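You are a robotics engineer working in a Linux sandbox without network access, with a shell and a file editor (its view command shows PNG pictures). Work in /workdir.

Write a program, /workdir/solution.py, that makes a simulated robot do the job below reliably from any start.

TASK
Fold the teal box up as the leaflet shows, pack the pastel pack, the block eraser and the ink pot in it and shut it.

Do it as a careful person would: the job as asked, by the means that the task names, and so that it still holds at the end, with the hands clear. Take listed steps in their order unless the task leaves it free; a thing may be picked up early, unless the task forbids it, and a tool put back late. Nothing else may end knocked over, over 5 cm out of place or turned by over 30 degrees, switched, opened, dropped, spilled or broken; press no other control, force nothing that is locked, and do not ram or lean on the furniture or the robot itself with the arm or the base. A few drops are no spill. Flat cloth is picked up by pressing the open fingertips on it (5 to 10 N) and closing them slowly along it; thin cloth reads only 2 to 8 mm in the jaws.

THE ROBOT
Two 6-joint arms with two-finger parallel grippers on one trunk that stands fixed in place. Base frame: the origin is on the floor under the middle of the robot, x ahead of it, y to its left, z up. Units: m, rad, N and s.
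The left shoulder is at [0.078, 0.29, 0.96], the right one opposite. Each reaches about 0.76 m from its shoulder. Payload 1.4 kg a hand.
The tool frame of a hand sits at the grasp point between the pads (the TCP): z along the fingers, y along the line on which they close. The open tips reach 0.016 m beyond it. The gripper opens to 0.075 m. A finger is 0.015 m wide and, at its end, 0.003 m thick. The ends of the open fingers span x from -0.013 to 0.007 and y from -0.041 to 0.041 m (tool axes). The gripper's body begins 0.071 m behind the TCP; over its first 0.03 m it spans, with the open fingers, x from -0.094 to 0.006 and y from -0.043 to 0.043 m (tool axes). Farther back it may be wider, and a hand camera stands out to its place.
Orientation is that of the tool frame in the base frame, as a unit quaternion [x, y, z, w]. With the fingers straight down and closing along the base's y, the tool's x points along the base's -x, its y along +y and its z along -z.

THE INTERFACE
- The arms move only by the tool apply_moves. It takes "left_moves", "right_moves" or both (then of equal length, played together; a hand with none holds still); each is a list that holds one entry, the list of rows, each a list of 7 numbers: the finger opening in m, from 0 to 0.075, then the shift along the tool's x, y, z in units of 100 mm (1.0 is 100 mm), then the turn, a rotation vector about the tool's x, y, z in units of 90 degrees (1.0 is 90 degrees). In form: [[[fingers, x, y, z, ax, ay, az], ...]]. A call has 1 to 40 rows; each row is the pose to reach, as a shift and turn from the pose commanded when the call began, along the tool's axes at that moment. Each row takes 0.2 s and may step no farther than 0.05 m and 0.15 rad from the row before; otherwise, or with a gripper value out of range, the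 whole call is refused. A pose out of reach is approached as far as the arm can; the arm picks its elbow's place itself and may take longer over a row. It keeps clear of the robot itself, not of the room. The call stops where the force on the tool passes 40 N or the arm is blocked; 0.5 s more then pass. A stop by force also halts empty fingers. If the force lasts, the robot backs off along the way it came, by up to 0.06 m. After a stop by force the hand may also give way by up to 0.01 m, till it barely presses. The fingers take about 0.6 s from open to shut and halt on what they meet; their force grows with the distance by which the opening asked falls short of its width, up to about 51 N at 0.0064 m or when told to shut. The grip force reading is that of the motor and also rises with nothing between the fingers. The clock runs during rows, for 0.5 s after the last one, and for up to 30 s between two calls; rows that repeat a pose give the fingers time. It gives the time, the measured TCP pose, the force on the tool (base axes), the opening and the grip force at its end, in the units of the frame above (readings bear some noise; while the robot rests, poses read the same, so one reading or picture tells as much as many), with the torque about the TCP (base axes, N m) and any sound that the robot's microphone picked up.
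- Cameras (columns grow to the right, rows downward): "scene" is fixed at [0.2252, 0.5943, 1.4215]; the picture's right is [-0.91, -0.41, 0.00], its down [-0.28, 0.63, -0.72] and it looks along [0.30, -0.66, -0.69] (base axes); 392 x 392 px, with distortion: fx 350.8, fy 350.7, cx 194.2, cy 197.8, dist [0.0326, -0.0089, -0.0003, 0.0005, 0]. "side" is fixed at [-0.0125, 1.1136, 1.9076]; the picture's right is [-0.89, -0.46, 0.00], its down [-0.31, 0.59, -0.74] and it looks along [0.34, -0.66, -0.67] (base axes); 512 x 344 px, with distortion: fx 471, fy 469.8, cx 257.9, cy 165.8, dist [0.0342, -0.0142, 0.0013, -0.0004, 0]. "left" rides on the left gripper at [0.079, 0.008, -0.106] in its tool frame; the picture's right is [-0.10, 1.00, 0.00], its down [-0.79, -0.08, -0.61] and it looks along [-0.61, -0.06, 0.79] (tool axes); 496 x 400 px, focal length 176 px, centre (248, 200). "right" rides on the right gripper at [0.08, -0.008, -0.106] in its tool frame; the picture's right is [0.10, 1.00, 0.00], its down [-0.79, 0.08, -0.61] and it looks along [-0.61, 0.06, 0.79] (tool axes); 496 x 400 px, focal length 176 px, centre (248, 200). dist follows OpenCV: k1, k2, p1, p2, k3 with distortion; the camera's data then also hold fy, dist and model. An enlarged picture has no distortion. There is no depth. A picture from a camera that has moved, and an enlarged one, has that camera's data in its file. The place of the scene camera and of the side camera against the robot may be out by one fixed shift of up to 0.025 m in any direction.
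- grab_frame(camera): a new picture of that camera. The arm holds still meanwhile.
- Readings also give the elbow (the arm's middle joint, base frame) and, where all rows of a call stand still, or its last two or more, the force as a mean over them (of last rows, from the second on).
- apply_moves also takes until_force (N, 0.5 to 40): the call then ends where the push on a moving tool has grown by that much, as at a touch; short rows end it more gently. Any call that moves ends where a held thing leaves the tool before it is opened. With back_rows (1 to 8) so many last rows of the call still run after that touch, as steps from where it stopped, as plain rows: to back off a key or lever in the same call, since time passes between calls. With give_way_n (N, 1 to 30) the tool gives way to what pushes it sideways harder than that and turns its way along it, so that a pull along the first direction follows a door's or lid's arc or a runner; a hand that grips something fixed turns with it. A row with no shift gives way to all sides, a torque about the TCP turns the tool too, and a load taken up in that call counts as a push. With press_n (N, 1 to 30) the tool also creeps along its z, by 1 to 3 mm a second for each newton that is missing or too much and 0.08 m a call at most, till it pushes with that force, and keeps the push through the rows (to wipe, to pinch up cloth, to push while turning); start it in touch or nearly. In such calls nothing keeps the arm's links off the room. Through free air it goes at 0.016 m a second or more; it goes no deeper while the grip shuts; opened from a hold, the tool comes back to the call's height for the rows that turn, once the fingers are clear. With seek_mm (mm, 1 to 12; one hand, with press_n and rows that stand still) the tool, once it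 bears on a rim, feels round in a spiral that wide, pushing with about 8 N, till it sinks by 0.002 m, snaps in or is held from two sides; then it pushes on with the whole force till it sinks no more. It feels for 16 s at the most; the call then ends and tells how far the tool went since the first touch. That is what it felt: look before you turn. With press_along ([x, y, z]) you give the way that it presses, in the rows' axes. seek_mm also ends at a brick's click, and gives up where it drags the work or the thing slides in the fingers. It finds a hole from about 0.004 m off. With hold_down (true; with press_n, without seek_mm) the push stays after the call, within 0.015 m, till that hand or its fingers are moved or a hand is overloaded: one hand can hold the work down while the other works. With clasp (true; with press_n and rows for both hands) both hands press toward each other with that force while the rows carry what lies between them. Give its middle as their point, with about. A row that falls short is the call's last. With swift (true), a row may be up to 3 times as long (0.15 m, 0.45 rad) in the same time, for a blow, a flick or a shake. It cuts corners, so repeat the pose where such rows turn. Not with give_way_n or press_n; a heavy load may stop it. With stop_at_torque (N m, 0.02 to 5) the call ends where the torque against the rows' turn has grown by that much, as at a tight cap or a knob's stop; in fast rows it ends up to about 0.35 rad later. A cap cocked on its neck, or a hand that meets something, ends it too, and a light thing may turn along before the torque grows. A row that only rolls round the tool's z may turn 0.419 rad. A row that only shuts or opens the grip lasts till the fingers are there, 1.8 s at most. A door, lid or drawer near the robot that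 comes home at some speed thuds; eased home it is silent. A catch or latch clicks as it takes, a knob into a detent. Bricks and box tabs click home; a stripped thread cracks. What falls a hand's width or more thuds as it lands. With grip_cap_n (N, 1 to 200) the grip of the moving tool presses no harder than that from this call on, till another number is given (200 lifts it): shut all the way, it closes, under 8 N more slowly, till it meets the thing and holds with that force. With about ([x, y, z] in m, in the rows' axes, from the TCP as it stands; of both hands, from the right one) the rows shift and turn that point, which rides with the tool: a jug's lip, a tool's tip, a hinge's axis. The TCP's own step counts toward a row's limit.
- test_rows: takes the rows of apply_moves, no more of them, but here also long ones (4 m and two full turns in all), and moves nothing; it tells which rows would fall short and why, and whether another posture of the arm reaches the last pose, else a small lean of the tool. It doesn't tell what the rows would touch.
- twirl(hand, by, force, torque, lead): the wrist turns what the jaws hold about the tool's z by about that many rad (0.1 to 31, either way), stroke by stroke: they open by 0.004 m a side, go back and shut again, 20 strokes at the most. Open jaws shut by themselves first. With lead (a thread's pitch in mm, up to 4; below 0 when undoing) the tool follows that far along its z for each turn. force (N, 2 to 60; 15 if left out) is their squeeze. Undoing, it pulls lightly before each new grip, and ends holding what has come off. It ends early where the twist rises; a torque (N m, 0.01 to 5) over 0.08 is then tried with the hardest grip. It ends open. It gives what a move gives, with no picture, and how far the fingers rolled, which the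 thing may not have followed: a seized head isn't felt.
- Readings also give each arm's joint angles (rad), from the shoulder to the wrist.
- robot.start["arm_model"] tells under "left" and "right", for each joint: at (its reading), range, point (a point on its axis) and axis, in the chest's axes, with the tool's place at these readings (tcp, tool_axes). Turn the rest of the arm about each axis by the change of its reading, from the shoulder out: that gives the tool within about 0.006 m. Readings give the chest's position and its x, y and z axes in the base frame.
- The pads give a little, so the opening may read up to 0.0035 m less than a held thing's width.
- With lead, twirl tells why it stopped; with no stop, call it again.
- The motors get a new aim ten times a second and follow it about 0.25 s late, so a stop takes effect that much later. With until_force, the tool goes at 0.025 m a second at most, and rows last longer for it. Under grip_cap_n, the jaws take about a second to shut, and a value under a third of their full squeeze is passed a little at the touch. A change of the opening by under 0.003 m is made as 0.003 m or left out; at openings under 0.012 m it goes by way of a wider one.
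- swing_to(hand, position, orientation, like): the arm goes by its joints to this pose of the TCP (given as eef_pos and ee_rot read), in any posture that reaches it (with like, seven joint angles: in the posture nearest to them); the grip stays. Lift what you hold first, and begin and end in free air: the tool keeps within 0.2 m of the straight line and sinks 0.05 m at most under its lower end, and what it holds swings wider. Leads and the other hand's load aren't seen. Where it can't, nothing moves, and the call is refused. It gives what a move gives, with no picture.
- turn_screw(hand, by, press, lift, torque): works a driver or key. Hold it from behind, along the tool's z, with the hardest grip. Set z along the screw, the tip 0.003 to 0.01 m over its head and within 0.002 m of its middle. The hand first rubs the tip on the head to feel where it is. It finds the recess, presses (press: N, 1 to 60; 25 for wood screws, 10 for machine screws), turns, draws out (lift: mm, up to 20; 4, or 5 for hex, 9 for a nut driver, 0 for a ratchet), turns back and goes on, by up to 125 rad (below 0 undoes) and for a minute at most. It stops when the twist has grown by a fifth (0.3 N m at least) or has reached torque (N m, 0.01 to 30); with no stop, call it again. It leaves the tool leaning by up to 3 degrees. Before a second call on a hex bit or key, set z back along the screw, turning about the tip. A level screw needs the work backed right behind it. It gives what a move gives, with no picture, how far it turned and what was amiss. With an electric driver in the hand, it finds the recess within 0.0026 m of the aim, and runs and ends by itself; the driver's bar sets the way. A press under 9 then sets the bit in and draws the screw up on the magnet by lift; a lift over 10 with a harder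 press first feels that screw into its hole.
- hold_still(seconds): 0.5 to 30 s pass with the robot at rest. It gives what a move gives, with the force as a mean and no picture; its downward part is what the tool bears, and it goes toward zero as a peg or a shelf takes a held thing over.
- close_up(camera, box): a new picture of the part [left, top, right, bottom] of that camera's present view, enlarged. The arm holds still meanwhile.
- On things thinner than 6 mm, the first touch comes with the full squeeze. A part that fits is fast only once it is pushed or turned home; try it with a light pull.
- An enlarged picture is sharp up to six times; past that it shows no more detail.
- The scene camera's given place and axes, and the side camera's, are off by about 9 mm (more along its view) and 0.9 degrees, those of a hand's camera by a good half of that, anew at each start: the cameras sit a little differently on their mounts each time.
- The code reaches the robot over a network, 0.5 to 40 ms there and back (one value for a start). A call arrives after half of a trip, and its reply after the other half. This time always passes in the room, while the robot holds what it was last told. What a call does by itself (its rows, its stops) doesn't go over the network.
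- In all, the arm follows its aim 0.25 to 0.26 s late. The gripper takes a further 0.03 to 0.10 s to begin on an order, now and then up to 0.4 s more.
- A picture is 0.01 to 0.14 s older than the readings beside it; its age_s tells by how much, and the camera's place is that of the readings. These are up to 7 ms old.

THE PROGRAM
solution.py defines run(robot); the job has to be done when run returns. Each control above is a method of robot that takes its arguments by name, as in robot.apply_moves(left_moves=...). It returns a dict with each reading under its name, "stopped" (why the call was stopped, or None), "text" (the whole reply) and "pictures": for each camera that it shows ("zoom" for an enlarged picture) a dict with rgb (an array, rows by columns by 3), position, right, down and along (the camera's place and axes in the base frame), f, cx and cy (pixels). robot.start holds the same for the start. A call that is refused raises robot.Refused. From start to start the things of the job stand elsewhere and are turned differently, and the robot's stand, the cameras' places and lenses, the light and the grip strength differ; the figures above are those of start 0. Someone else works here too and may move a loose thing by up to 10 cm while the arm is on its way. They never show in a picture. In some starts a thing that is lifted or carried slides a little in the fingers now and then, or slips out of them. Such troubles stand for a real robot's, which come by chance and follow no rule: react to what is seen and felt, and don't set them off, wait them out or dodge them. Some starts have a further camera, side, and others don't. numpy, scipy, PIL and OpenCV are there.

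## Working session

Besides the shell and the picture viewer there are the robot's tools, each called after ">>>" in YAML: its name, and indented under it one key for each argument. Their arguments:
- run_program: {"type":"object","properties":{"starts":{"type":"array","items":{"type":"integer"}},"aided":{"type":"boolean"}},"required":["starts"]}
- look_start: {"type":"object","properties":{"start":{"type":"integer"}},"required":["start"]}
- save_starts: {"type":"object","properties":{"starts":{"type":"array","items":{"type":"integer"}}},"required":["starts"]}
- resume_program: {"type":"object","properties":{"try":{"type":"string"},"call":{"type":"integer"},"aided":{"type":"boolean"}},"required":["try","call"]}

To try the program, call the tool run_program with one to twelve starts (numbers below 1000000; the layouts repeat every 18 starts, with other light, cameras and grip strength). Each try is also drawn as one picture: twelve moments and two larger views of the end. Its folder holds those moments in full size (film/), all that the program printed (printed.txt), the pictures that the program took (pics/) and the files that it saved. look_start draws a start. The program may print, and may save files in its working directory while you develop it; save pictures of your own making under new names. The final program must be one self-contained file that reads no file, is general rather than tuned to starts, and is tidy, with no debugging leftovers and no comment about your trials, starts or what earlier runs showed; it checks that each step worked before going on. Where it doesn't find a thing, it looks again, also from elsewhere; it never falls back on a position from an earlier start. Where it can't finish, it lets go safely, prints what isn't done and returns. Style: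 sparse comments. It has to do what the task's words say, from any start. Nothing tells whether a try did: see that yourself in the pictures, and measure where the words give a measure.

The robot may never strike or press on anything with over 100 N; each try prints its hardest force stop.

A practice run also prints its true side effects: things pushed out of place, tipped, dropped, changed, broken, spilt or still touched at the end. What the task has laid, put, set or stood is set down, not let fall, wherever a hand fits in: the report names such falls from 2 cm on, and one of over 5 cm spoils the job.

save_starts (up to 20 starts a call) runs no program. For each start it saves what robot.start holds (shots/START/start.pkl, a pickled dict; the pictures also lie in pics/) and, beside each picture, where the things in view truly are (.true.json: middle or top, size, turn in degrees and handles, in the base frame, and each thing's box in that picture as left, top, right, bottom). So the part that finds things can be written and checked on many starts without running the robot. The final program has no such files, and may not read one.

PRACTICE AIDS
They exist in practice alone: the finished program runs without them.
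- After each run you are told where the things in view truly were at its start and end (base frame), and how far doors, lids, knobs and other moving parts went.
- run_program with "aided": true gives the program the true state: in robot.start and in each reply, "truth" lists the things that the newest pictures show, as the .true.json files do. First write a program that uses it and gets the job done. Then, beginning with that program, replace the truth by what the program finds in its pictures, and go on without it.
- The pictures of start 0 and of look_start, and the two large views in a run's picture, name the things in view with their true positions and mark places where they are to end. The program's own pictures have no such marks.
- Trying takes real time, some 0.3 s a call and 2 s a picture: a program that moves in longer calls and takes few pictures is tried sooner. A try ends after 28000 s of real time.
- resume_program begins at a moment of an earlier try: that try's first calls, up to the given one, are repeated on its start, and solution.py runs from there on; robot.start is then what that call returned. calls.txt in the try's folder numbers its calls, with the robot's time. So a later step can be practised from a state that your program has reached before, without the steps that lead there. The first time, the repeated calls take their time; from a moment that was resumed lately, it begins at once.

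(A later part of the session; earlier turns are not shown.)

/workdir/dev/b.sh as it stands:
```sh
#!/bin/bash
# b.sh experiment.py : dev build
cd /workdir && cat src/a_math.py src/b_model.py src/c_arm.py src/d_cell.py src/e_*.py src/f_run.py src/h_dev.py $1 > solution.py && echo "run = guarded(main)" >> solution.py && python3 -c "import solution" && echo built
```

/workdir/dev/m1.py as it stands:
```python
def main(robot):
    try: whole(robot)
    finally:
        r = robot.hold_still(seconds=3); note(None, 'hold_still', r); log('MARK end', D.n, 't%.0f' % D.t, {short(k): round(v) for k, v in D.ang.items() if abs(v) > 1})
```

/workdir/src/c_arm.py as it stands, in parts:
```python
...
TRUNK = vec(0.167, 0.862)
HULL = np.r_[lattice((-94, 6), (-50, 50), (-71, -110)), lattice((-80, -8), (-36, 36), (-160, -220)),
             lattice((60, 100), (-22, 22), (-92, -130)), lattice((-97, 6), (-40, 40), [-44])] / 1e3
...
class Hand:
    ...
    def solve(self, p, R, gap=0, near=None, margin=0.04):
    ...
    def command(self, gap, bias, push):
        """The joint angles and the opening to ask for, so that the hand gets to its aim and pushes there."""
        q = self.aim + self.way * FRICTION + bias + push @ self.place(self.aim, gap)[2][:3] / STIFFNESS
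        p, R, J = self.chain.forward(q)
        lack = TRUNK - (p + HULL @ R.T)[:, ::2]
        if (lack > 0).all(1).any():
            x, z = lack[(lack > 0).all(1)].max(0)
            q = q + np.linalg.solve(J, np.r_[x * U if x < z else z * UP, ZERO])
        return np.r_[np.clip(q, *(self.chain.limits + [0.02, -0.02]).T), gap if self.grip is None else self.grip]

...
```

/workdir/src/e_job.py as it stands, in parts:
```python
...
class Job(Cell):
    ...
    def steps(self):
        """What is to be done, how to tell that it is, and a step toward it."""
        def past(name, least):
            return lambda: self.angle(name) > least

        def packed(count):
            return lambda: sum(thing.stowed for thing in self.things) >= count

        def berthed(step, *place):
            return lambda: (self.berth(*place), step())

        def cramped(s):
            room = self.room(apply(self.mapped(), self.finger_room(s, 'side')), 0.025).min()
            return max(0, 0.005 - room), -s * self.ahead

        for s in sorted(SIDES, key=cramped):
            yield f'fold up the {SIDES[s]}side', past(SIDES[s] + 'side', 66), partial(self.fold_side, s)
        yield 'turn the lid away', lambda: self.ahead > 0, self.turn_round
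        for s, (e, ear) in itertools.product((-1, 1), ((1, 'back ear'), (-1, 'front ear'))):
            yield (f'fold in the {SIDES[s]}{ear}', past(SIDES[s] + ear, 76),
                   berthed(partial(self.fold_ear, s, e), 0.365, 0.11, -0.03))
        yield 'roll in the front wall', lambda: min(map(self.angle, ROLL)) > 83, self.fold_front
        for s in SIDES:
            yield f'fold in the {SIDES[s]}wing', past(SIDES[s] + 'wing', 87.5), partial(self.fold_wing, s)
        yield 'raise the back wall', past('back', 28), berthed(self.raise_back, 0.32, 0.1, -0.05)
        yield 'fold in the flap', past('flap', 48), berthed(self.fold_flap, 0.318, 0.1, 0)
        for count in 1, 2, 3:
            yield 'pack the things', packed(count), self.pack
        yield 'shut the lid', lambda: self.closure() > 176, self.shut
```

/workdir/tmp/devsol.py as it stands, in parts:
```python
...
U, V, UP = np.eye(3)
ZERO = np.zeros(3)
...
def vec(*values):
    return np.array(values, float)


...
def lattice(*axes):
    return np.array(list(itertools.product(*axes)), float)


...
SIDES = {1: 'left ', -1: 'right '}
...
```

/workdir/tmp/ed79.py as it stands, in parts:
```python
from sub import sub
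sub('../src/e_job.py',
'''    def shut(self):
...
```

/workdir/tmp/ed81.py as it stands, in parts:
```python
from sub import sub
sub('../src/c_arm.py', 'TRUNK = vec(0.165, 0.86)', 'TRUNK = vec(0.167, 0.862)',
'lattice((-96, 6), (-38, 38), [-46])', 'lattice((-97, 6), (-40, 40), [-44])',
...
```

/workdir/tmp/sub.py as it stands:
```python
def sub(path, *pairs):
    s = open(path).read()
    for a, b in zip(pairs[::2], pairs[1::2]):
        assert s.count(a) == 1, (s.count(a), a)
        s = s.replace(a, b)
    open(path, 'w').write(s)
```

View /workdir/tmp/v.png

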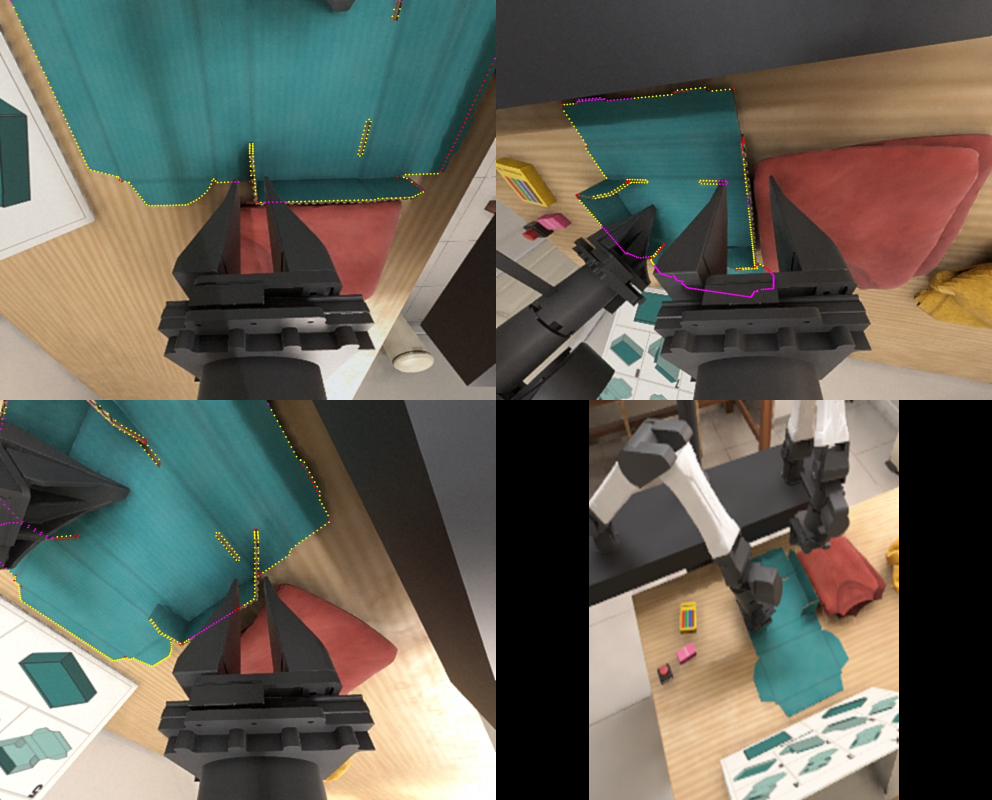

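```bash
cd /workdir/tmp && cat > ed82.py <<'E'
from sub import sub
sub('../src/e_job.py',
"""            yield (f'fold in the {SIDES[s]}{ear}', past(SIDES[s] + ear, 76),
                   berthed(partial(self.fold_ear, s, e), 0.365, 0.11, -0.03))
""",
"""            elbowroom = lattice([e * 0.06], [0.14], [0]) if s > 0 else None
            yield (f'fold in the {SIDES[s]}{ear}', past(SIDES[s] + ear, 76),
                   berthed(partial(self.fold_ear, s, e), 0.365, 0.11, -0.03, elbowroom))
""")
sub('../src/c_arm.py',
"""        lack = TRUNK - (p + HULL @ R.T)[:, ::2]
        if (lack > 0).all(1).any():
            x, z = lack[(lack > 0).all(1)].max(0)
            q = q + np.linalg.solve(J, np.r_[x * U if x < z else z * UP, ZERO])
""",
"""        lack = TRUNK + 0.002 * min(self.cell.setbacks, 3) - (p + HULL @ R.T)[:, ::2]
        if (lack > 0).all(1).any():
            lack = lack[(lack > 0).all(1)].max(0)
            x, z = lack * (lack.min() / lack) ** 3
            q = q + np.linalg.solve(J, vec(x, 0, z, 0, 0, 0))
""")
E
python3 ed82.py && cd .. && dev/b.sh dev/m1.py
```

```text
built
```

>>> run_program:
  starts: [156,174,192,150,168,186]
  aided: true

```text
start 156: the program ran to its end; ended at 1148 s after 556 calls; force stops 1, the hardest at 40 N; side effects: none; picture: runs/081_start156/film.png
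truly, at the start (base frame, m): teal box middle [0.433, 0.058, 0.742], turned 87.0 degrees; pastel pack middle [0.268, -0.112, 0.748], turned 77.0 degrees; teal box inside top [0.432, 0.058, 0.743], turned 87.0 degrees; block eraser middle [0.353, -0.169, 0.748], turned 7.0 degrees; ink pot middle [0.378, -0.236, 0.755], turned 95.0 degrees; teal box lid middle [0.267, 0.068, 0.742], turned to 0.1 degrees (shut 90.0, open 0.0); teal box lid flap middle [0.191, 0.073, 0.742], turned to -0.0 degrees (shut 90.0, open 0.0); teal box back wall middle [0.348, 0.063, 0.742], turned to -0.0 degrees (shut 90.0, open 0.0); teal box right lid wing middle [0.272, 0.181, 0.742], turned to 0.0 degrees (shut 90.0, open 0.0); teal box left lid wing middle [0.258, -0.045, 0.742], turned to 0.0 degrees (shut 90.0, open 0.0); teal box right back ear middle [0.356, 0.186, 0.742], turned to 0.0 degrees (shut 90.0, open 0.0); teal box left back ear middle [0.341, -0.06, 0.742], turned to 0.0 degrees (shut 90.0, open 0.0); teal box right side middle [0.441, 0.181, 0.742], turned to -0.0 degrees (shut 90.0, open 0.0); teal box left side middle [0.426, -0.065, 0.742], turned to -0.0 degrees (shut 90.0, open 0.0); folded red t-shirt middle [0.345, 0.32, 0.771], turned -89.0 degrees; teal box front wall middle [0.519, 0.053, 0.742], turned to -0.1 degrees (shut 90.0, open 0.0)
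truly, at the end (base frame, m): teal box middle [0.365, 0.098, 0.741], turned -88.0 degrees; pastel pack middle [0.363, 0.051, 0.751], turned 92.0 degrees; teal box inside top [0.367, 0.098, 0.743], turned -88.0 degrees; block eraser middle [0.358, 0.119, 0.751], turned -104.0 degrees; ink pot middle [0.369, 0.161, 0.758], turned -178.0 degrees; folded red t-shirt middle [0.345, 0.311, 0.771], turned -92.0 degrees; folded red t-shirt middle [0.354, 0.339, 0.75], turned -92.0 degrees; painting t-shirt middle [0.417, 0.574, 0.766], its own corners (two of the hem, then the upper outer ends) [[0.435, 0.566, 0.741], [0.401, 0.625, 0.741], [0.379, 0.661, 0.745], [0.483, 0.501, 0.741]], the middle of its top edge [0.417, 0.689, 0.741], 24% lying open; teal box left lid wing middle [0.366, 0.195, 0.771], turned to 90.8 degrees (shut 90.0, open 0.0); teal box left side middle [0.361, 0.2, 0.763], turned to 89.0 degrees (shut 90.0, open 0.0); teal box left front ear middle [0.301, 0.171, 0.763], turned to 89.5 degrees (shut 90.0, open 0.0); teal box left back ear middle [0.423, 0.178, 0.763], turned to 89.3 degrees (shut 90.0, open 0.0); teal box wall top middle [0.304, 0.096, 0.785], turned to 82.0 degrees (shut 90.0, open 0.0); teal box lid middle [0.372, 0.098, 0.786], turned to 91.2 degrees (shut 90.0, open 0.0); teal box lid flap middle [0.312, 0.096, 0.771], turned to 87.9 degrees (shut 90.0, open 0.0); teal box inner wall middle [0.308, 0.096, 0.764], turned to 97.0 degrees (shut 90.0, open 0.0)
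truly, parts that move: teal box lid turns from 90 (shut) to 0 (open) degrees: 0.1 at the start, -1.1 to 91.2 on the way, 91.2 at the end; teal box lid flap turns from 90 (shut) to 0 (open) degrees: -0 at the start, -0 to 115.9 on the way, 87.9 at the end; teal box back wall turns from 90 (shut) to 0 (open) degrees: -0 at the start, -1.4 to 90.6 on the way, 86.9 at the end; teal box right lid wing turns from 90 (shut) to 0 (open) degrees: 0 at the start, 0 to 156 on the way, 93 at the end; teal box left lid wing turns from 90 (shut) to 0 (open) degrees: 0 at the start, 0 to 153.7 on the way, 90.8 at the end; teal box right back ear turns from 90 (shut) to 0 (open) degrees: 0 at the start, -0.7 to 146.4 on the way, 89.3 at the end; teal box left back ear turns from 90 (shut) to 0 (open) degrees: 0 at the start, -2.1 to 144 on the way, 89.3 at the end; teal box right side turns from 90 (shut) to 0 (open) degrees: -0 at the start, -0 to 134.5 on the way, 89 at the end
Setback while trying to fold in the left front ear: a move was cut short.
Setback while trying to roll in the front wall: a move was cut short.
The box is folded, packed and shut.

start 174: the program ran to its end; ended at 1154 s after 561 calls; force stops 0; side effects: none; picture: runs/081_start174/film.png
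truly, at the start (base frame, m): teal box middle [0.433, 0.058, 0.742], turned 87.0 degrees; pastel pack middle [0.268, -0.112, 0.748], turned 77.0 degrees; teal box inside top [0.432, 0.058, 0.743], turned 87.0 degrees; block eraser middle [0.353, -0.169, 0.748], turned 7.0 degrees; ink pot middle [0.378, -0.236, 0.755], turned 95.0 degrees; teal box lid middle [0.267, 0.068, 0.742], turned to 0.1 degrees (shut 90.0, open 0.0); teal box lid flap middle [0.191, 0.073, 0.742], turned to -0.0 degrees (shut 90.0, open 0.0); teal box back wall middle [0.348, 0.063, 0.742], turned to -0.0 degrees (shut 90.0, open 0.0); teal box left lid wing middle [0.258, -0.045, 0.742], turned to 0.0 degrees (shut 90.0, open 0.0); teal box right lid wing middle [0.272, 0.181, 0.742], turned to 0.0 degrees (shut 90.0, open 0.0); teal box left back ear middle [0.341, -0.06, 0.742], turned to 0.0 degrees (shut 90.0, open 0.0); teal box right back ear middle [0.356, 0.186, 0.742], turned to 0.0 degrees (shut 90.0, open 0.0); teal box left side middle [0.426, -0.065, 0.742], turned to -0.0 degrees (shut 90.0, open 0.0); teal box right side middle [0.441, 0.181, 0.742], turned to -0.0 degrees (shut 90.0, open 0.0); folded red t-shirt middle [0.345, 0.32, 0.771], turned -89.0 degrees; teal box front wall middle [0.519, 0.053, 0.742], turned to -0.1 degrees (shut 90.0, open 0.0)
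truly, at the end (base frame, m): teal box middle [0.365, 0.099, 0.741], turned -89.0 degrees; pastel pack middle [0.362, 0.05, 0.751], turned 91.0 degrees; teal box inside top [0.367, 0.099, 0.743], turned -89.0 degrees; block eraser middle [0.351, 0.11, 0.751], turned -103.0 degrees; ink pot middle [0.357, 0.15, 0.758], turned -178.0 degrees; folded red t-shirt middle [0.337, 0.333, 0.771], turned -86.0 degrees; folded red t-shirt middle [0.353, 0.334, 0.75], turned -90.0 degrees; painting t-shirt middle [0.417, 0.574, 0.766], its own corners (two of the hem, then the upper outer ends) [[0.435, 0.566, 0.741], [0.401, 0.625, 0.741], [0.379, 0.661, 0.745], [0.483, 0.501, 0.741]], the middle of its top edge [0.417, 0.689, 0.741], 24% lying open; teal box left lid wing middle [0.366, 0.196, 0.769], turned to 90.6 degrees (shut 90.0, open 0.0); teal box left side middle [0.363, 0.201, 0.763], turned to 88.9 degrees (shut 90.0, open 0.0); teal box left front ear middle [0.303, 0.172, 0.763], turned to 89.5 degrees (shut 90.0, open 0.0); teal box left back ear middle [0.424, 0.178, 0.763], turned to 89.5 degrees (shut 90.0, open 0.0); teal box wall top middle [0.304, 0.097, 0.785], turned to 80.3 degrees (shut 90.0, open 0.0); teal box lid middle [0.371, 0.099, 0.785], turned to 90.2 degrees (shut 90.0, open 0.0); teal box lid flap middle [0.312, 0.098, 0.769], turned to 89.7 degrees (shut 90.0, open 0.0); teal box inner wall middle [0.308, 0.098, 0.765], turned to 98.6 degrees (shut 90.0, open 0.0)
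truly, parts that move: teal box lid turns from 90 (shut) to 0 (open) degrees: 0.1 at the start, -0.6 to 90.2 on the way, 90.2 at the end; teal box lid flap turns from 90 (shut) to 0 (open) degrees: -0 at the start, -0 to 116.4 on the way, 89.7 at the end; teal box back wall turns from 90 (shut) to 0 (open) degrees: -0 at the start, -1.2 to 90.6 on the way, 89.2 at the end; teal box left lid wing turns from 90 (shut) to 0 (open) degrees: 0 at the start, 0 to 153.6 on the way, 90.6 at the end; teal box right lid wing turns from 90 (shut) to 0 (open) degrees: 0 at the start, 0 to 156.4 on the way, 93.4 at the end; teal box left back ear turns from 90 (shut) to 0 (open) degrees: 0 at the start, -2.2 to 147.4 on the way, 89.5 at the end; teal box right back ear turns from 90 (shut) to 0 (open) degrees: 0 at the start, -0.7 to 146.9 on the way, 89.5 at the end; teal box left side turns from 90 (shut) to 0 (open) degrees: -0 at the start, -0 to 135.4 on the way, 88.9 at the end
Setback while trying to roll in the front wall: a move was cut short.
Setback while trying to roll in the front wall: a move was cut short.
The box is folded, packed and shut.

start 192: the program ran to its end; ended at 903 s after 465 calls; force stops 0; side effects: none; picture: runs/081_start192/film.png
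truly, at the start (base frame, m): teal box middle [0.433, 0.058, 0.742], turned 87.0 degrees; pastel pack middle [0.268, -0.112, 0.748], turned 77.0 degrees; teal box inside top [0.432, 0.058, 0.743], turned 87.0 degrees; block eraser middle [0.353, -0.169, 0.748], turned 7.0 degrees; ink pot middle [0.378, -0.236, 0.755], turned 95.0 degrees; teal box lid middle [0.267, 0.068, 0.742], turned to 0.1 degrees (shut 90.0, open 0.0); teal box left lid wing middle [0.258, -0.045, 0.742], turned to 0.0 degrees (shut 90.0, open 0.0); teal box back wall middle [0.348, 0.063, 0.742], turned to -0.0 degrees (shut 90.0, open 0.0); teal box lid flap middle [0.191, 0.073, 0.742], turned to -0.0 degrees (shut 90.0, open 0.0); teal box left back ear middle [0.341, -0.06, 0.742], turned to 0.0 degrees (shut 90.0, open 0.0); teal box right lid wing middle [0.272, 0.181, 0.742], turned to 0.0 degrees (shut 90.0, open 0.0); teal box left side middle [0.426, -0.065, 0.742], turned to -0.0 degrees (shut 90.0, open 0.0); teal box right back ear middle [0.356, 0.186, 0.742], turned to 0.0 degrees (shut 90.0, open 0.0); teal box left front ear middle [0.514, -0.07, 0.742], turned to -0.0 degrees (shut 90.0, open 0.0); teal box right side middle [0.441, 0.181, 0.742], turned to -0.0 degrees (shut 90.0, open 0.0); teal box front wall middle [0.519, 0.053, 0.742], turned to -0.1 degrees (shut 90.0, open 0.0)
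truly, at the end (base frame, m): teal box middle [0.336, 0.115, 0.742], turned -88.0 degrees; pastel pack middle [0.271, -0.131, 0.748], turned 76.0 degrees; teal box inside top [0.338, 0.115, 0.743], turned -88.0 degrees; block eraser middle [0.353, -0.169, 0.748], turned 7.0 degrees; ink pot middle [0.378, -0.236, 0.755], turned 95.0 degrees; folded red t-shirt middle [0.336, 0.332, 0.771], turned -89.0 degrees; folded red t-shirt middle [0.357, 0.334, 0.75], turned -92.0 degrees; teal box left side middle [0.332, 0.22, 0.763], turned to 80.3 degrees (shut 90.0, open 0.0); teal box left front ear middle [0.271, 0.191, 0.767], turned to 85.5 degrees (shut 90.0, open 0.0); painting t-shirt middle [0.417, 0.574, 0.766], its own corners (two of the hem, then the upper outer ends) [[0.435, 0.566, 0.741], [0.401, 0.625, 0.741], [0.379, 0.661, 0.745], [0.483, 0.501, 0.741]], the middle of its top edge [0.417, 0.689, 0.741], 24% lying open; teal box left back ear middle [0.396, 0.198, 0.767], turned to 84.8 degrees (shut 90.0, open 0.0); teal box inner wall middle [0.267, 0.112, 0.788], turned to 64.5 degrees (shut 90.0, open 0.0); teal box wall top middle [0.246, 0.111, 0.779], turned to 47.0 degrees (shut 90.0, open 0.0); teal box left lid wing middle [0.501, 0.234, 0.742], turned to 0.0 degrees (shut 90.0, open 0.0); teal box front wall middle [0.259, 0.112, 0.758], turned to 51.4 degrees (shut 90.0, open 0.0); teal box back wall middle [0.422, 0.118, 0.742], turned to -0.0 degrees (shut 90.0, open 0.0)
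truly, parts that move: teal box lid turns from 90 (shut) to 0 (open) degrees: 0.1 at the start, -0.1 to 0.3 on the way, -0 at the end; teal box left lid wing turns from 90 (shut) to 0 (open) degrees: 0 at the start, 0 to 0 on the way, 0 at the end; teal box back wall turns from 90 (shut) to 0 (open) degrees: -0 at the start, -0.8 to 0.1 on the way, -0 at the end; teal box lid flap turns from 90 (shut) to 0 (open) degrees: -0 at the start, -0 to -0 on the way, -0 at the end; teal box left back ear turns from 90 (shut) to 0 (open) degrees: 0 at the start, 0 to 144.4 on the way, 84.8 at the end; teal box right lid wing turns from 90 (shut) to 0 (open) degrees: 0 at the start, 0 to 0.1 on the way, 0.1 at the end; teal box left side turns from 90 (shut) to 0 (open) degrees: -0 at the start, -0 to 134 on the way, 80.3 at the end; teal box right back ear turns from 90 (shut) to 0 (open) degrees: 0 at the start, 0 to 147.2 on the way, 85.8 at the end
Setback while trying to roll in the front wall: a move was cut short.
Setback while trying to roll in the front wall: a move was cut short.
Setback while trying to roll in the front wall: a move was cut short.
Setback while trying to roll in the front wall: a move was cut short.
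Setback while trying to roll in the front wall: a move was cut short.
Setback while trying to roll in the front wall: a move was cut short.
Setback while trying to roll in the front wall: a move was cut short.
Stopped: could not roll in the front wall. Not done: roll in the front wall, fold in the left wing, fold in the right wing, raise the back wall, fold in the flap, pack the things, shut the lid.

start 150: the program ran to its end; ended at 995 s after 480 calls; force stops 0; side effects: none; picture: runs/081_start150/film.png
truly, at the start (base frame, m): teal box middle [0.417, 0.035, 0.741], turned -59.0 degrees; pastel pack middle [0.273, -0.193, 0.748], turned 177.0 degrees; teal box inside top [0.419, 0.035, 0.743], turned -59.0 degrees; block eraser middle [0.384, -0.196, 0.748], turned 89.0 degrees; ink pot middle [0.57, -0.221, 0.755], turned 40.0 degrees; teal box left front ear middle [0.279, 0.095, 0.741], turned to -0.0 degrees (shut 90.0, open 0.0); teal box wall top middle [0.322, -0.022, 0.741], turned to -0.0 degrees (shut 90.0, open 0.0); teal box inner wall middle [0.301, -0.035, 0.741], turned to 0.0 degrees (shut 90.0, open 0.0); teal box front wall middle [0.343, -0.009, 0.741], turned to -0.0 degrees (shut 90.0, open 0.0); teal box left side middle [0.354, 0.14, 0.741], turned to 0.0 degrees (shut 90.0, open 0.0); teal box right front ear middle [0.405, -0.116, 0.741], turned to -0.0 degrees (shut 90.0, open 0.0); teal box left back ear middle [0.427, 0.184, 0.741], turned to 0.0 degrees (shut 90.0, open 0.0); teal box back wall middle [0.491, 0.079, 0.741], turned to -0.0 degrees (shut 90.0, open 0.0); teal box right side middle [0.48, -0.071, 0.741], turned to 0.0 degrees (shut 90.0, open 0.0); folded red t-shirt middle [0.395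, 0.32, 0.771], turned -89.0 degrees; teal box left lid wing middle [0.504, 0.218, 0.741], turned to 0.0 degrees (shut 90.0, open 0.0)
truly, at the end (base frame, m): teal box middle [0.366, 0.095, 0.741], turned -91.0 degrees; pastel pack middle [0.364, 0.045, 0.751], turned 89.0 degrees; teal box inside top [0.368, 0.095, 0.743], turned -91.0 degrees; ink pot middle [0.375, 0.139, 0.758], turned 60.0 degrees; folded red t-shirt middle [0.395, 0.326, 0.771], turned -91.0 degrees; folded red t-shirt middle [0.405, 0.325, 0.75], turned -92.0 degrees; teal box left lid wing middle [0.371, 0.192, 0.771], turned to 90.2 degrees (shut 90.0, open 0.0); teal box left side middle [0.367, 0.197, 0.763], turned to 89.2 degrees (shut 90.0, open 0.0); teal box left front ear middle [0.306, 0.171, 0.763], turned to 89.5 degrees (shut 90.0, open 0.0); painting t-shirt middle [0.467, 0.574, 0.766], its own corners (two of the hem, then the upper outer ends) [[0.485, 0.566, 0.741], [0.451, 0.625, 0.741], [0.429, 0.661, 0.745], [0.533, 0.501, 0.741]], the middle of its top edge [0.467, 0.689, 0.741], 24% lying open; teal box left back ear middle [0.428, 0.172, 0.763], turned to 89.3 degrees (shut 90.0, open 0.0); teal box wall top middle [0.305, 0.096, 0.785], turned to 86.1 degrees (shut 90.0, open 0.0); teal box lid flap middle [0.313, 0.096, 0.771], turned to 87.9 degrees (shut 90.0, open 0.0); teal box lid middle [0.373, 0.095, 0.786], turned to 91.2 degrees (shut 90.0, open 0.0); teal box front wall middle [0.302, 0.096, 0.763], turned to 89.3 degrees (shut 90.0, open 0.0); teal box inner wall middle [0.309, 0.096, 0.764], turned to 93.0 degrees (shut 90.0, open 0.0)
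truly, parts that move: teal box left front ear turns from 90 (shut) to 0 (open) degrees: -0 at the start, -2 to 145.4 on the way, 89.5 at the end; teal box wall top turns from 90 (shut) to 0 (open) degrees: -0 at the start, -0 to 93.3 on the way, 86.1 at the end; teal box inner wall turns from 90 (shut) to 0 (open) degrees: 0 at the start, 0 to 110.8 on the way, 93 at the end; teal box front wall turns from 90 (shut) to 0 (open) degrees: -0 at the start, -0 to 91.5 on the way, 89.3 at the end; teal box left side turns from 90 (shut) to 0 (open) degrees: 0 at the start, 0 to 135.3 on the way, 89.2 at the end; teal box right front ear turns from 90 (shut) to 0 (open) degrees: -0 at the start, -2.2 to 144.4 on the way, 89.5 at the end; teal box left back ear turns from 90 (shut) to 0 (open) degrees: 0 at the start, -2 to 145 on the way, 89.3 at the end; teal box back wall turns from 90 (shut) to 0 (open) degrees: -0 at the start, -0.6 to 90.6 on the way, 86.9 at the end
The box is folded, packed and shut.

start 168: the program ran to its end; ended at 1015 s after 481 calls; force stops 0; side effects: none; picture: runs/081_start168/film.png
truly, at the start (base frame, m): teal box middle [0.417, 0.035, 0.741], turned -59.0 degrees; pastel pack middle [0.273, -0.193, 0.748], turned 177.0 degrees; teal box inside top [0.419, 0.035, 0.743], turned -59.0 degrees; block eraser middle [0.384, -0.196, 0.748], turned 89.0 degrees; ink pot middle [0.57, -0.221, 0.755], turned 40.0 degrees; teal box left front ear middle [0.279, 0.095, 0.741], turned to -0.0 degrees (shut 90.0, open 0.0); teal box left side middle [0.354, 0.14, 0.741], turned to 0.0 degrees (shut 90.0, open 0.0); teal box front wall middle [0.343, -0.009, 0.741], turned to -0.0 degrees (shut 90.0, open 0.0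); teal box wall top middle [0.322, -0.022, 0.741], turned to -0.0 degrees (shut 90.0, open 0.0); teal box inner wall middle [0.301, -0.035, 0.741], turned to 0.0 degrees (shut 90.0, open 0.0); teal box left back ear middle [0.427, 0.184, 0.741], turned to 0.0 degrees (shut 90.0, open 0.0); teal box right front ear middle [0.405, -0.116, 0.741], turned to -0.0 degrees (shut 90.0, open 0.0); teal box back wall middle [0.491, 0.079, 0.741], turned to -0.0 degrees (shut 90.0, open 0.0); folded red t-shirt middle [0.395, 0.32, 0.771], turned -89.0 degrees; teal box left lid wing middle [0.504, 0.218, 0.741], turned to 0.0 degrees (shut 90.0, open 0.0); teal box right side middle [0.48, -0.071, 0.741], turned to 0.0 degrees (shut 90.0, open 0.0)
truly, at the end (base frame, m): teal box middle [0.363, 0.095, 0.741], turned -89.0 degrees; pastel pack middle [0.363, 0.047, 0.751], turned 90.0 degrees; teal box inside top [0.364, 0.095, 0.743], turned -89.0 degrees; block eraser middle [0.358, 0.103, 0.751], turned 90.0 degrees; ink pot middle [0.356, 0.151, 0.758], turned 90.0 degrees; folded red t-shirt middle [0.397, 0.326, 0.771], turned -92.0 degrees; folded red t-shirt middle [0.406, 0.325, 0.75], turned -92.0 degrees; teal box left lid wing middle [0.366, 0.192, 0.77], turned to 90.1 degrees (shut 90.0, open 0.0); teal box left side middle [0.362, 0.197, 0.763], turned to 89.3 degrees (shut 90.0, open 0.0); teal box left front ear middle [0.301, 0.169, 0.763], turned to 89.5 degrees (shut 90.0, open 0.0); painting t-shirt middle [0.467, 0.574, 0.766], its own corners (two of the hem, then the upper outer ends) [[0.485, 0.566, 0.741], [0.451, 0.625, 0.741], [0.429, 0.661, 0.745], [0.533, 0.501, 0.741]], the middle of its top edge [0.467, 0.689, 0.741], 24% lying open; teal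 box left back ear middle [0.423, 0.173, 0.763], turned to 89.3 degrees (shut 90.0, open 0.0); teal box wall top middle [0.302, 0.094, 0.785], turned to 88.1 degrees (shut 90.0, open 0.0); teal box lid middle [0.37, 0.095, 0.785], turned to 92.0 degrees (shut 90.0, open 0.0); teal box lid flap middle [0.31, 0.095, 0.769], turned to 87.2 degrees (shut 90.0, open 0.0); teal box front wall middle [0.298, 0.094, 0.763], turned to 89.3 degrees (shut 90.0, open 0.0)
truly, parts that move: teal box left front ear turns from 90 (shut) to 0 (open) degrees: -0 at the start, -1 to 144.4 on the way, 89.5 at the end; teal box left side turns from 90 (shut) to 0 (open) degrees: 0 at the start, 0 to 134.7 on the way, 89.3 at the end; teal box front wall turns from 90 (shut) to 0 (open) degrees: -0 at the start, -0 to 91.5 on the way, 89.3 at the end; teal box wall top turns from 90 (shut) to 0 (open) degrees: -0 at the start, -0 to 93.6 on the way, 88.1 at the end; teal box inner wall turns from 90 (shut) to 0 (open) degrees: 0 at the start, 0 to 110.8 on the way, 90.9 at the end; teal box left back ear turns from 90 (shut) to 0 (open) degrees: 0 at the start, -1 to 148.5 on the way, 89.3 at the end; teal box right front ear turns from 90 (shut) to 0 (open) degrees: -0 at the start, -3.1 to 148.2 on the way, 89.5 at the end; teal box back wall turns from 90 (shut) to 0 (open) degrees: -0 at the start, -0.8 to 90.6 on the way, 87 at the end
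The box is folded, packed and shut.

start 186: the program ran to its end; ended at 1019 s after 503 calls; force stops 0; side effects: none; picture: runs/081_start186/film.png
truly, at the start (base frame, m): teal box middle [0.417, 0.035, 0.741], turned -59.0 degrees; pastel pack middle [0.273, -0.193, 0.748], turned 177.0 degrees; teal box inside top [0.419, 0.035, 0.743], turned -59.0 degrees; block eraser middle [0.384, -0.196, 0.748], turned 89.0 degrees; ink pot middle [0.57, -0.221, 0.755], turned 40.0 degrees; teal box left front ear middle [0.279, 0.095, 0.741], turned to -0.0 degrees (shut 90.0, open 0.0); teal box wall top middle [0.322, -0.022, 0.741], turned to -0.0 degrees (shut 90.0, open 0.0); teal box inner wall middle [0.301, -0.035, 0.741], turned to 0.0 degrees (shut 90.0, open 0.0); teal box front wall middle [0.343, -0.009, 0.741], turned to -0.0 degrees (shut 90.0, open 0.0); teal box right front ear middle [0.405, -0.116, 0.741], turned to -0.0 degrees (shut 90.0, open 0.0); teal box left side middle [0.354, 0.14, 0.741], turned to 0.0 degrees (shut 90.0, open 0.0); teal box right side middle [0.48, -0.071, 0.741], turned to 0.0 degrees (shut 90.0, open 0.0); teal box left back ear middle [0.427, 0.184, 0.741], turned to 0.0 degrees (shut 90.0, open 0.0); teal box back wall middle [0.491, 0.079, 0.741], turned to -0.0 degrees (shut 90.0, open 0.0); teal box right back ear middle [0.553, -0.027, 0.741], turned to 0.0 degrees (shut 90.0, open 0.0); folded red t-shirt middle [0.395, 0.32, 0.771], turned -89.0 degrees
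truly, at the end (base frame, m): teal box middle [0.368, 0.093, 0.741], turned -90.0 degrees; pastel pack middle [0.365, 0.048, 0.751], turned 90.0 degrees; teal box inside top [0.37, 0.093, 0.743], turned -90.0 degrees; block eraser middle [0.361, 0.11, 0.751], turned 60.0 degrees; ink pot middle [0.37, 0.156, 0.758], turned 89.0 degrees; folded red t-shirt middle [0.395, 0.323, 0.771], turned -89.0 degrees; folded red t-shirt middle [0.405, 0.325, 0.75], turned -91.0 degrees; teal box left lid wing middle [0.372, 0.19, 0.77], turned to 90.2 degrees (shut 90.0, open 0.0); teal box left side middle [0.368, 0.195, 0.763], turned to 89.2 degrees (shut 90.0, open 0.0); teal box left front ear middle [0.307, 0.168, 0.763], turned to 89.5 degrees (shut 90.0, open 0.0); painting t-shirt middle [0.467, 0.574, 0.766], its own corners (two of the hem, then the upper outer ends) [[0.485, 0.566, 0.741], [0.451, 0.625, 0.741], [0.429, 0.661, 0.745], [0.533, 0.501, 0.741]], the middle of its top edge [0.467, 0.689, 0.741], 24% lying open; teal box left back ear middle [0.429, 0.171, 0.763], turned to 89.3 degrees (shut 90.0, open 0.0); teal box wall top middle [0.307, 0.093, 0.785], turned to 88.4 degrees (shut 90.0, open 0.0); teal box lid flap middle [0.315, 0.093, 0.769], turned to 87.3 degrees (shut 90.0, open 0.0); teal box lid middle [0.375, 0.093, 0.786], turned to 92.0 degrees (shut 90.0, open 0.0); teal box front wall middle [0.304, 0.093, 0.763], turned to 89.3 degrees (shut 90.0, open 0.0)
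truly, parts that move: teal box left front ear turns from 90 (shut) to 0 (open) degrees: -0 at the start, -4.7 to 143.7 on the way, 89.5 at the end; teal box wall top turns from 90 (shut) to 0 (open) degrees: -0 at the start, -0 to 96 on the way, 88.4 at the end; teal box inner wall turns from 90 (shut) to 0 (open) degrees: 0 at the start, 0 to 109.9 on the way, 90.7 at the end; teal box front wall turns from 90 (shut) to 0 (open) degrees: -0 at the start, -0 to 91.5 on the way, 89.3 at the end; teal box right front ear turns from 90 (shut) to 0 (open) degrees: -0 at the start, -3.4 to 146.8 on the way, 89.5 at the end; teal box left side turns from 90 (shut) to 0 (open) degrees: 0 at the start, 0 to 136.7 on the way, 89.2 at the end; teal box right side turns from 90 (shut) to 0 (open) degrees: 0 at the start, 0 to 136 on the way, 89.3 at the end; teal box left back ear turns from 90 (shut) to 0 (open) degrees: 0 at the start, -4.7 to 146.9 on the way, 89.3 at the end
The box is folded, packed and shut.
```

```bash
cd /workdir && awk '/^MARK 06/{f=1} f' runs/081_start192/log.txt | cut -c1-230 | head -90
```

```text
MARK 06 239 t451 {'LBE': 85, 'RBE': 86, 'LS': 74, 'RS': 76, 'LFE': 86, 'RFE': 86}
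plan rock (-1, 8) 62.0 0.09
247 look r 167 0.80 | 
251 rocked r@30,-94,60 e-5,12,2 f2,-1,0 g2 | box 0.383 0.073 -1 t60 RS 74 front 60 top 1 inner 1
255 look r 217 0.77 | box 0.327 0.063 0 t0 RS 77 front 31
258 look r 184 0.86 | 
260 clamp r@14,-99,19 e2,3,-2 f0,2,-13 g2 | RS 90
plan front -8
262 look l 227 0.89 | 
   >> 263 left hand out of reach, approached as far as the arm can: row 1 (row 1: the arm would meet the robot's body; short by 0.005 m and 0.0 rad)
263 !! roll in the front wall: a move was cut short  | 
271 look l 357 0.88 LBE 90(85) | box 0.328 0.066 0 t0 RS 79
276 look r 179 0.82 LBE 90(85) | 
279 clamp r@13,-100,18 e1,1,-3 f0,2,-14 g2 | box 0.329 0.066 -1 t0 RS 90
plan front -8
   >> 280 left hand out of reach, approached as far as the arm can: row 16 (row 16: the arm would meet the robot's body; short by 0.018 m and 0.017 rad)
280 !! roll in the front wall: a move was cut short  | 
288 look l 348 0.85 | box 0.329 0.069 -1 t0 RS 79
berth 325,110 0.0 gain 0.016
292 look l 217 0.90 | 
295 carried l@2,151,24 e1,-1,-1 f0,0,1 g2 | box 0.334 0.111 1 t0 MOVED shirt 1,14,0
297 look l 191 0.83 | MOVED shirt 1,11,-2
berth 325,110 0.0 gain 0.013
301 look l 207 0.86 | 
310 carried l@4,101,33 e2,-2,-1 f0,-3,-12 g2 | box 0.334 0.102 1 t0 MOVED shirt -9,-27,4
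312 look l 206 0.87 | MOVED shirt 1,17,-1 LS 73
315 look r 186 0.85 | 
318 clamp r@13,-98,19 e1,3,-2 f0,2,-14 g2 | box 0.333 0.105 1 t0 RS 90 LFE 85
plan front -4
321 look l 237 0.88 | 
   >> 322 left hand out of reach, approached as far as the arm can: row 1 (row 1: the arm would meet the robot's body; short by 0.011 m and 0.0 rad)
322 !! roll in the front wall: a move was cut short  | 
330 look l 337 0.87 RBE 88(86) LBE 89(85) | box 0.334 0.109 1 t0 RS 79
333 look r 198 0.84 RBE 88(86) | 
335 clamp r@10,-100,18 e-2,2,-3 f0,2,-14 g2 | RS 90
plan front -8
339 look l 227 0.91 | 
   >> 340 left hand out of reach, approached as far as the arm can: row 1 (row 1: the arm would meet the robot's body; short by 0.015 m and 0.017 rad)
340 !! roll in the front wall: a move was cut short  | 
348 look l 326 0.86 RBE 89(86) | box 0.334 0.114 1 t0 RS 79
351 look r 206 0.89 RBE 89(86) | 
354 clamp r@9,-101,17 e-3,1,-4 f0,2,-13 g2 | RS 90 front 30
plan front -8
   >> 355 left hand out of reach, approached as far as the arm can: row 16 (row 16: the arm would meet the robot's body; short by 0.005 m and 0.0 rad)
355 !! roll in the front wall: a move was cut short  | 
363 look l 327 0.87 RBE 88(86) | box 0.334 0.116 1 t0 RS 79
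368 look r 194 0.86 | 
370 clamp r@12,-97,17 e0,5,-4 f0,2,-13 g2 | box 0.334 0.120 1 t0 RS 89
plan front -4
   >> 371 left hand out of reach, approached as far as the arm can: row 15 (row 15: the arm would meet the robot's body; short by 0.005 m and 0.0 rad)
371 !! roll in the front wall: a move was cut short  | LS 75
379 look l 329 0.89 LBE 90(85) | box 0.334 0.122 1 t0 MOVED shirt 0,5,-2 RS 79
383 look r 196 0.82 LBE 89(85) | 
385 clamp r@13,-100,19 e1,2,-2 f0,2,-14 g2 | RS 90
plan front -12
388 look l 206 0.82 LBE 89(85) | 
394 look l 310 0.83 | box 0.335 0.124 0 t0 front 48 LFE 86
plan front -15
396 look l 205 0.83 | 
405 low l@-43,57,12 e-2,-3,0 f0,1,-1 g26 | box 0.331 0.127 2 t0 MOVED shirt 0,5,-1 LS 89 front 88 LFE 90 RFE 90 top 92 inner 64
406 pinch l@-57,57,11 e-1,-3,3 f1,0,-5 g8 | box 0.333 0.127 1 t0 front 90 top 68 inner 112
410 look r 98 0.78 LBE 88(85) top 72(69) inner 108(111) | top 69 inner 111
415 press r@-57,-83,44 e4,-13,-4 f2,-7,-4 g0 l@-55,54,12 e1,-7,3 f1,1,-8 g9 | box 0.335 0.123 1 t0
416 again r@-56,-88,44 e5,-18,-4 f2,-6,-5 g0 l@-56,56,10 e0,-4,2 f1,0,-6 g8 | box 0.335 0.119 2 t0 RS 88 top 71 inner 109
419 look r 77 0.53 | box 0.335 0.119 1 t0
424 press r@-65,-91,43 e0,-21,-5 f2,-6,-4 g0 l@-56,56,10 e0,-4,2 f1,0,-5 g8 | box 0.335 0.119 2 t0
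425 again r@-64,-97,43 e1,-27,-5 f2,-5,-5 g0 l@-57,61,5 e-1,1,-3 f-1,0,1 g8 | box 0.335 0.114 3 t0 top 70 inner 111
428 look r 67 0.40 inner 108(111) | box 0.335 0.114 2 t0
433 press r@-57,-75,43 e0,-5,-5 f2,-5,-13 g0 l@-57,61,5 e-1,1,-3 f-1,0,2 g8 | 
434 again r@-57,-75,43 e0,-5,-5 f2,-4,-13 g0 l@-58,62,6 e-2,2,-2 f0,0,0 g8 | top 71 inner 109
437 look r 63 0.47 | 
443 press r@-80,-120,27 e-9,-50,-21 f1,-3,0 g0 l@-57,61,6 e-1,1,-2 f-1,0,1 g8 | box 0.336 0.112 2 t0
447 look l 235 0.91 RS 88(80) top 55(47) inner 60(64) | LS 80 RS 80 front 52 LFE 86 RFE 86 top 47 inner 64
450 look r 190 0.82 RS 84(80) | 
454 clamp r@11,-100,19 e-1,1,-2 f0,2,-14 g2 | RS 90 RFE 87
   >> 455 left hand out of reach, approached as far as the arm can: row 18 (row 18: the arm would meet the robot's body; short by 0.019 m and 0.0 rad)
455 !! roll in the front wall: a move was cut short  | 
463 look l 290 0.88 RBE 90(86) RFE 80(87) LBE 88(85) LFE 96(86) top 41(47) inner 71(64) | box 0.336 0.115 2 t0 RS 80
MARK end 465 t903 {'LBE': 85, 'RBE': 86, 'LS': 80, 'RS': 80, 'front': 51, 'LFE': 86, 'RFE': 87, 'top': 47, 'inner': 64}
```

```bash
cd /workdir && for s in 156 174 150 168 186; do echo == $s; grep -hE '>>.*(reach|stop|block)|!!|berth|MOVED shirt' runs/081_start$s/log.txt | cut -c1-210; done
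```

```text
== 156
berth 420,40 174.0 gain 0.027
berth 410,100 201.0 gain 0.061
131 carried l@10,-122,29 e1,1,0 f0,0,0 g2 | box 0.329 0.114 0 t1 MOVED shirt -2,5,1 MOVED pack -1,-25,-5 lid -1 back -1 LS 97 front 1
berth 315,60 0.0 gain 0.116
178 carried l@-14,45,10 e-2,-6,-2 f0,-3,-11 g2 | box 0.322 0.055 2 t0 MOVED shirt 3,-30,-5 LBE 2
   >> 221 stopped in row 4 (left hand): the force on the tool passed its limit at 40 N (the readings are from after the stop); the commanded pose is now the measured one
221 !! fold in the left front ear: a move was cut short  | LS 78 LFE 34
berth 323,70 0.0 gain 0.018
   >> 279 left hand out of reach, approached as far as the arm can: row 1 (row 1: the arm would meet the robot's body; short by 0.005 m and 0.017 rad)
279 !! roll in the front wall: a move was cut short  | 
berth 312,90 -6.0 gain 0.059
341 look l 128 0.77 LBE 87(85) top 89(82) inner 89(97) | MOVED shirt 1,6,-1
   >> 437 stopped in row 8 (left hand): the held thing left the tool; the commanded pose is now the measured one
   >> 443 stopped in row 7 (left hand): the held thing left the tool; the commanded pose is now the measured one
berth 365,100 0.0 gain 0.052
456 look l 122 0.72 top 89(82) inner 89(97) back 33(38) lid 7(-0) flap 60(63) | box 0.369 0.099 1 t0 MOVED shirt -2,10,2
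== 174
berth 420,40 174.0 gain 0.024
berth 410,110 201.0 gain 0.081
117 carried l@60,-165,26 e1,1,-2 f0,0,1 g2 | box 0.421 0.116 -160 t0 MOVED shirt -5,7,2 RS 78
128 carried l@14,-110,30 e0,2,0 f0,0,0 g2 | box 0.327 0.114 0 t1 MOVED shirt -3,6,1 back -1 LS 96 front 1 top 1
berth 325,60 0.0 gain 0.089
berth 325,70 0.0 gain 0.029
   >> 256 left hand out of reach, approached as far as the arm can: row 15 (row 15: the arm would meet the robot's body; short by 0.007 m and 0.035 rad)
256 !! roll in the front wall: a move was cut short  | 
   >> 271 left hand out of reach, approached as far as the arm can: row 15 (row 15: the arm would meet the robot's body; short by 0.011 m and 0.052 rad)
271 !! roll in the front wall: a move was cut short  | 
berth 325,110 0.0 gain 0.023
berth 312,60 0.0 gain 0.068
berth 318,100 0.0 gain 0.034
   >> 445 stopped in row 8 (left hand): the held thing left the tool; the commanded pose is now the measured one
   >> 451 stopped in row 6 (left hand): the held thing left the tool; the commanded pose is now the measured one
berth 365,100 0.0 gain 0.051
== 150
berth 360,90 0.0 gain 0.191
berth 365,70 0.0 gain 0.028
   >> 169 stopped in row 5 (left hand): the held thing left the tool; the commanded pose is now the measured one
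berth 380,110 0.0 gain 0.027
berth 312,60 0.0 gain 0.079
268 carried l@-73,50,25 e1,1,-2 f0,0,0 g2 | box 0.319 0.058 0 t0 MOVED shirt 0,6,-2 LS 89
berth 320,100 0.0 gain 0.024
   >> 373 stopped in row 8 (left hand): the held thing left the tool; the commanded pose is now the measured one
   >> 375 stopped in row 2 (left hand): the held thing left the tool; the commanded pose is now the measured one
   >> 380 stopped in row 1 (left hand): the held thing left the tool; the commanded pose is now the measured one
berth 365,100 0.0 gain 0.045
== 168
berth 360,90 0.0 gain 0.200
berth 365,70 0.0 gain 0.026
171 rolled l@-54,68,34 e0,-2,4 f1,-1,-2 g4 | MOVED shirt -18,-6,-9 LFE 97 LS 73
175 look l 319 0.84 | MOVED shirt 19,5,7 LFE 51
berth 380,110 0.0 gain 0.024
195 look l 212 0.83 LBE 90(88) | MOVED shirt 1,5,0
berth 312,60 0.0 gain 0.091
berth 320,100 0.0 gain 0.027
   >> 370 stopped in row 5 (left hand): the held thing left the tool; the commanded pose is now the measured one
berth 365,100 0.0 gain 0.048
== 186
berth 360,90 0.0 gain 0.192
berth 365,70 0.0 gain 0.030
   >> 170 stopped in row 3 (left hand): the held thing left the tool; the commanded pose is now the measured one
berth 380,110 0.0 gain 0.025
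berth 312,60 0.0 gain 0.088
berth 320,100 0.0 gain 0.026
   >> 371 stopped in row 8 (left hand): the held thing left the tool; the commanded pose is now the measured one
   >> 377 stopped in row 1 (left hand): the held thing left the tool; the commanded pose is now the measured one
berth 365,100 0.0 gain 0.039
   >> 436 stopped in row 9 (right hand): the held thing left the tool; the commanded pose is now the measured one
```

```bash
cd /workdir; grep -l test_rows dev/*.py tmp/*.py | head; ls runs/081_start192 | grep -v -E 'fit_|look_|spot_'; sed -n 262,264p runs/081_start192/calls.txt; ls runs/081_start192/pics | head -3
```

```text
dev/e11.py
calls.txt
film
film.png
log.txt
pics
printed.txt
solution.py
state_00.pkl
state_01.pkl
state_02.pkl
state_03.pkl
state_04.pkl
state_05.pkl
state_06.pkl
262 501.9 s grab_frame
263 502.9 s apply_moves
264 503.6 s swing_to
000_left.json
000_left.png
000_right.json
```

```bash
cd /workdir && for f in $(grep -l test_rows dev/*.py | tail -3); do echo "== $f"; cat $f | cut -c1-220 | head -40; done
```

```text
== dev/e11.py
import re
def probe(a,ps,R):
    rows=[[0.0]+list(a.cR.T@(np.array(p)-a.cp)*10)+list(Rot.from_matrix(a.cR.T@R).as_rotvec()/(np.pi/2)) for p in ps]
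    t=G.robot.test_rows(**{a.name+'_moves':[rows]})['text']
    m=re.findall(r'row (\d+): ([^;)]*)',t)
    return '%s%s'%(np.round(ps[int(m[0][0])-1],3),'B' if 'body' in m[0][1] else 'r') if m else '-'
def run(robot):
    L,R=begin(robot)
    xs=np.arange(0.36,0.0,-0.01)
    for y in (-0.4,-0.25,-0.1):
        print(probe(R,[(x,y,0.70) for x in xs],DOWN),probe(R,[(x,y,0.80) for x in xs],DOWN),probe(R,[(x,y,0.76) for x in xs],Rz(90)@DOWN),probe(R,[(0.12,y if y>-0.2 else 0,z) for z in np.arange(1.0,0.7,-0.01)],Rz(60)@DOW
```

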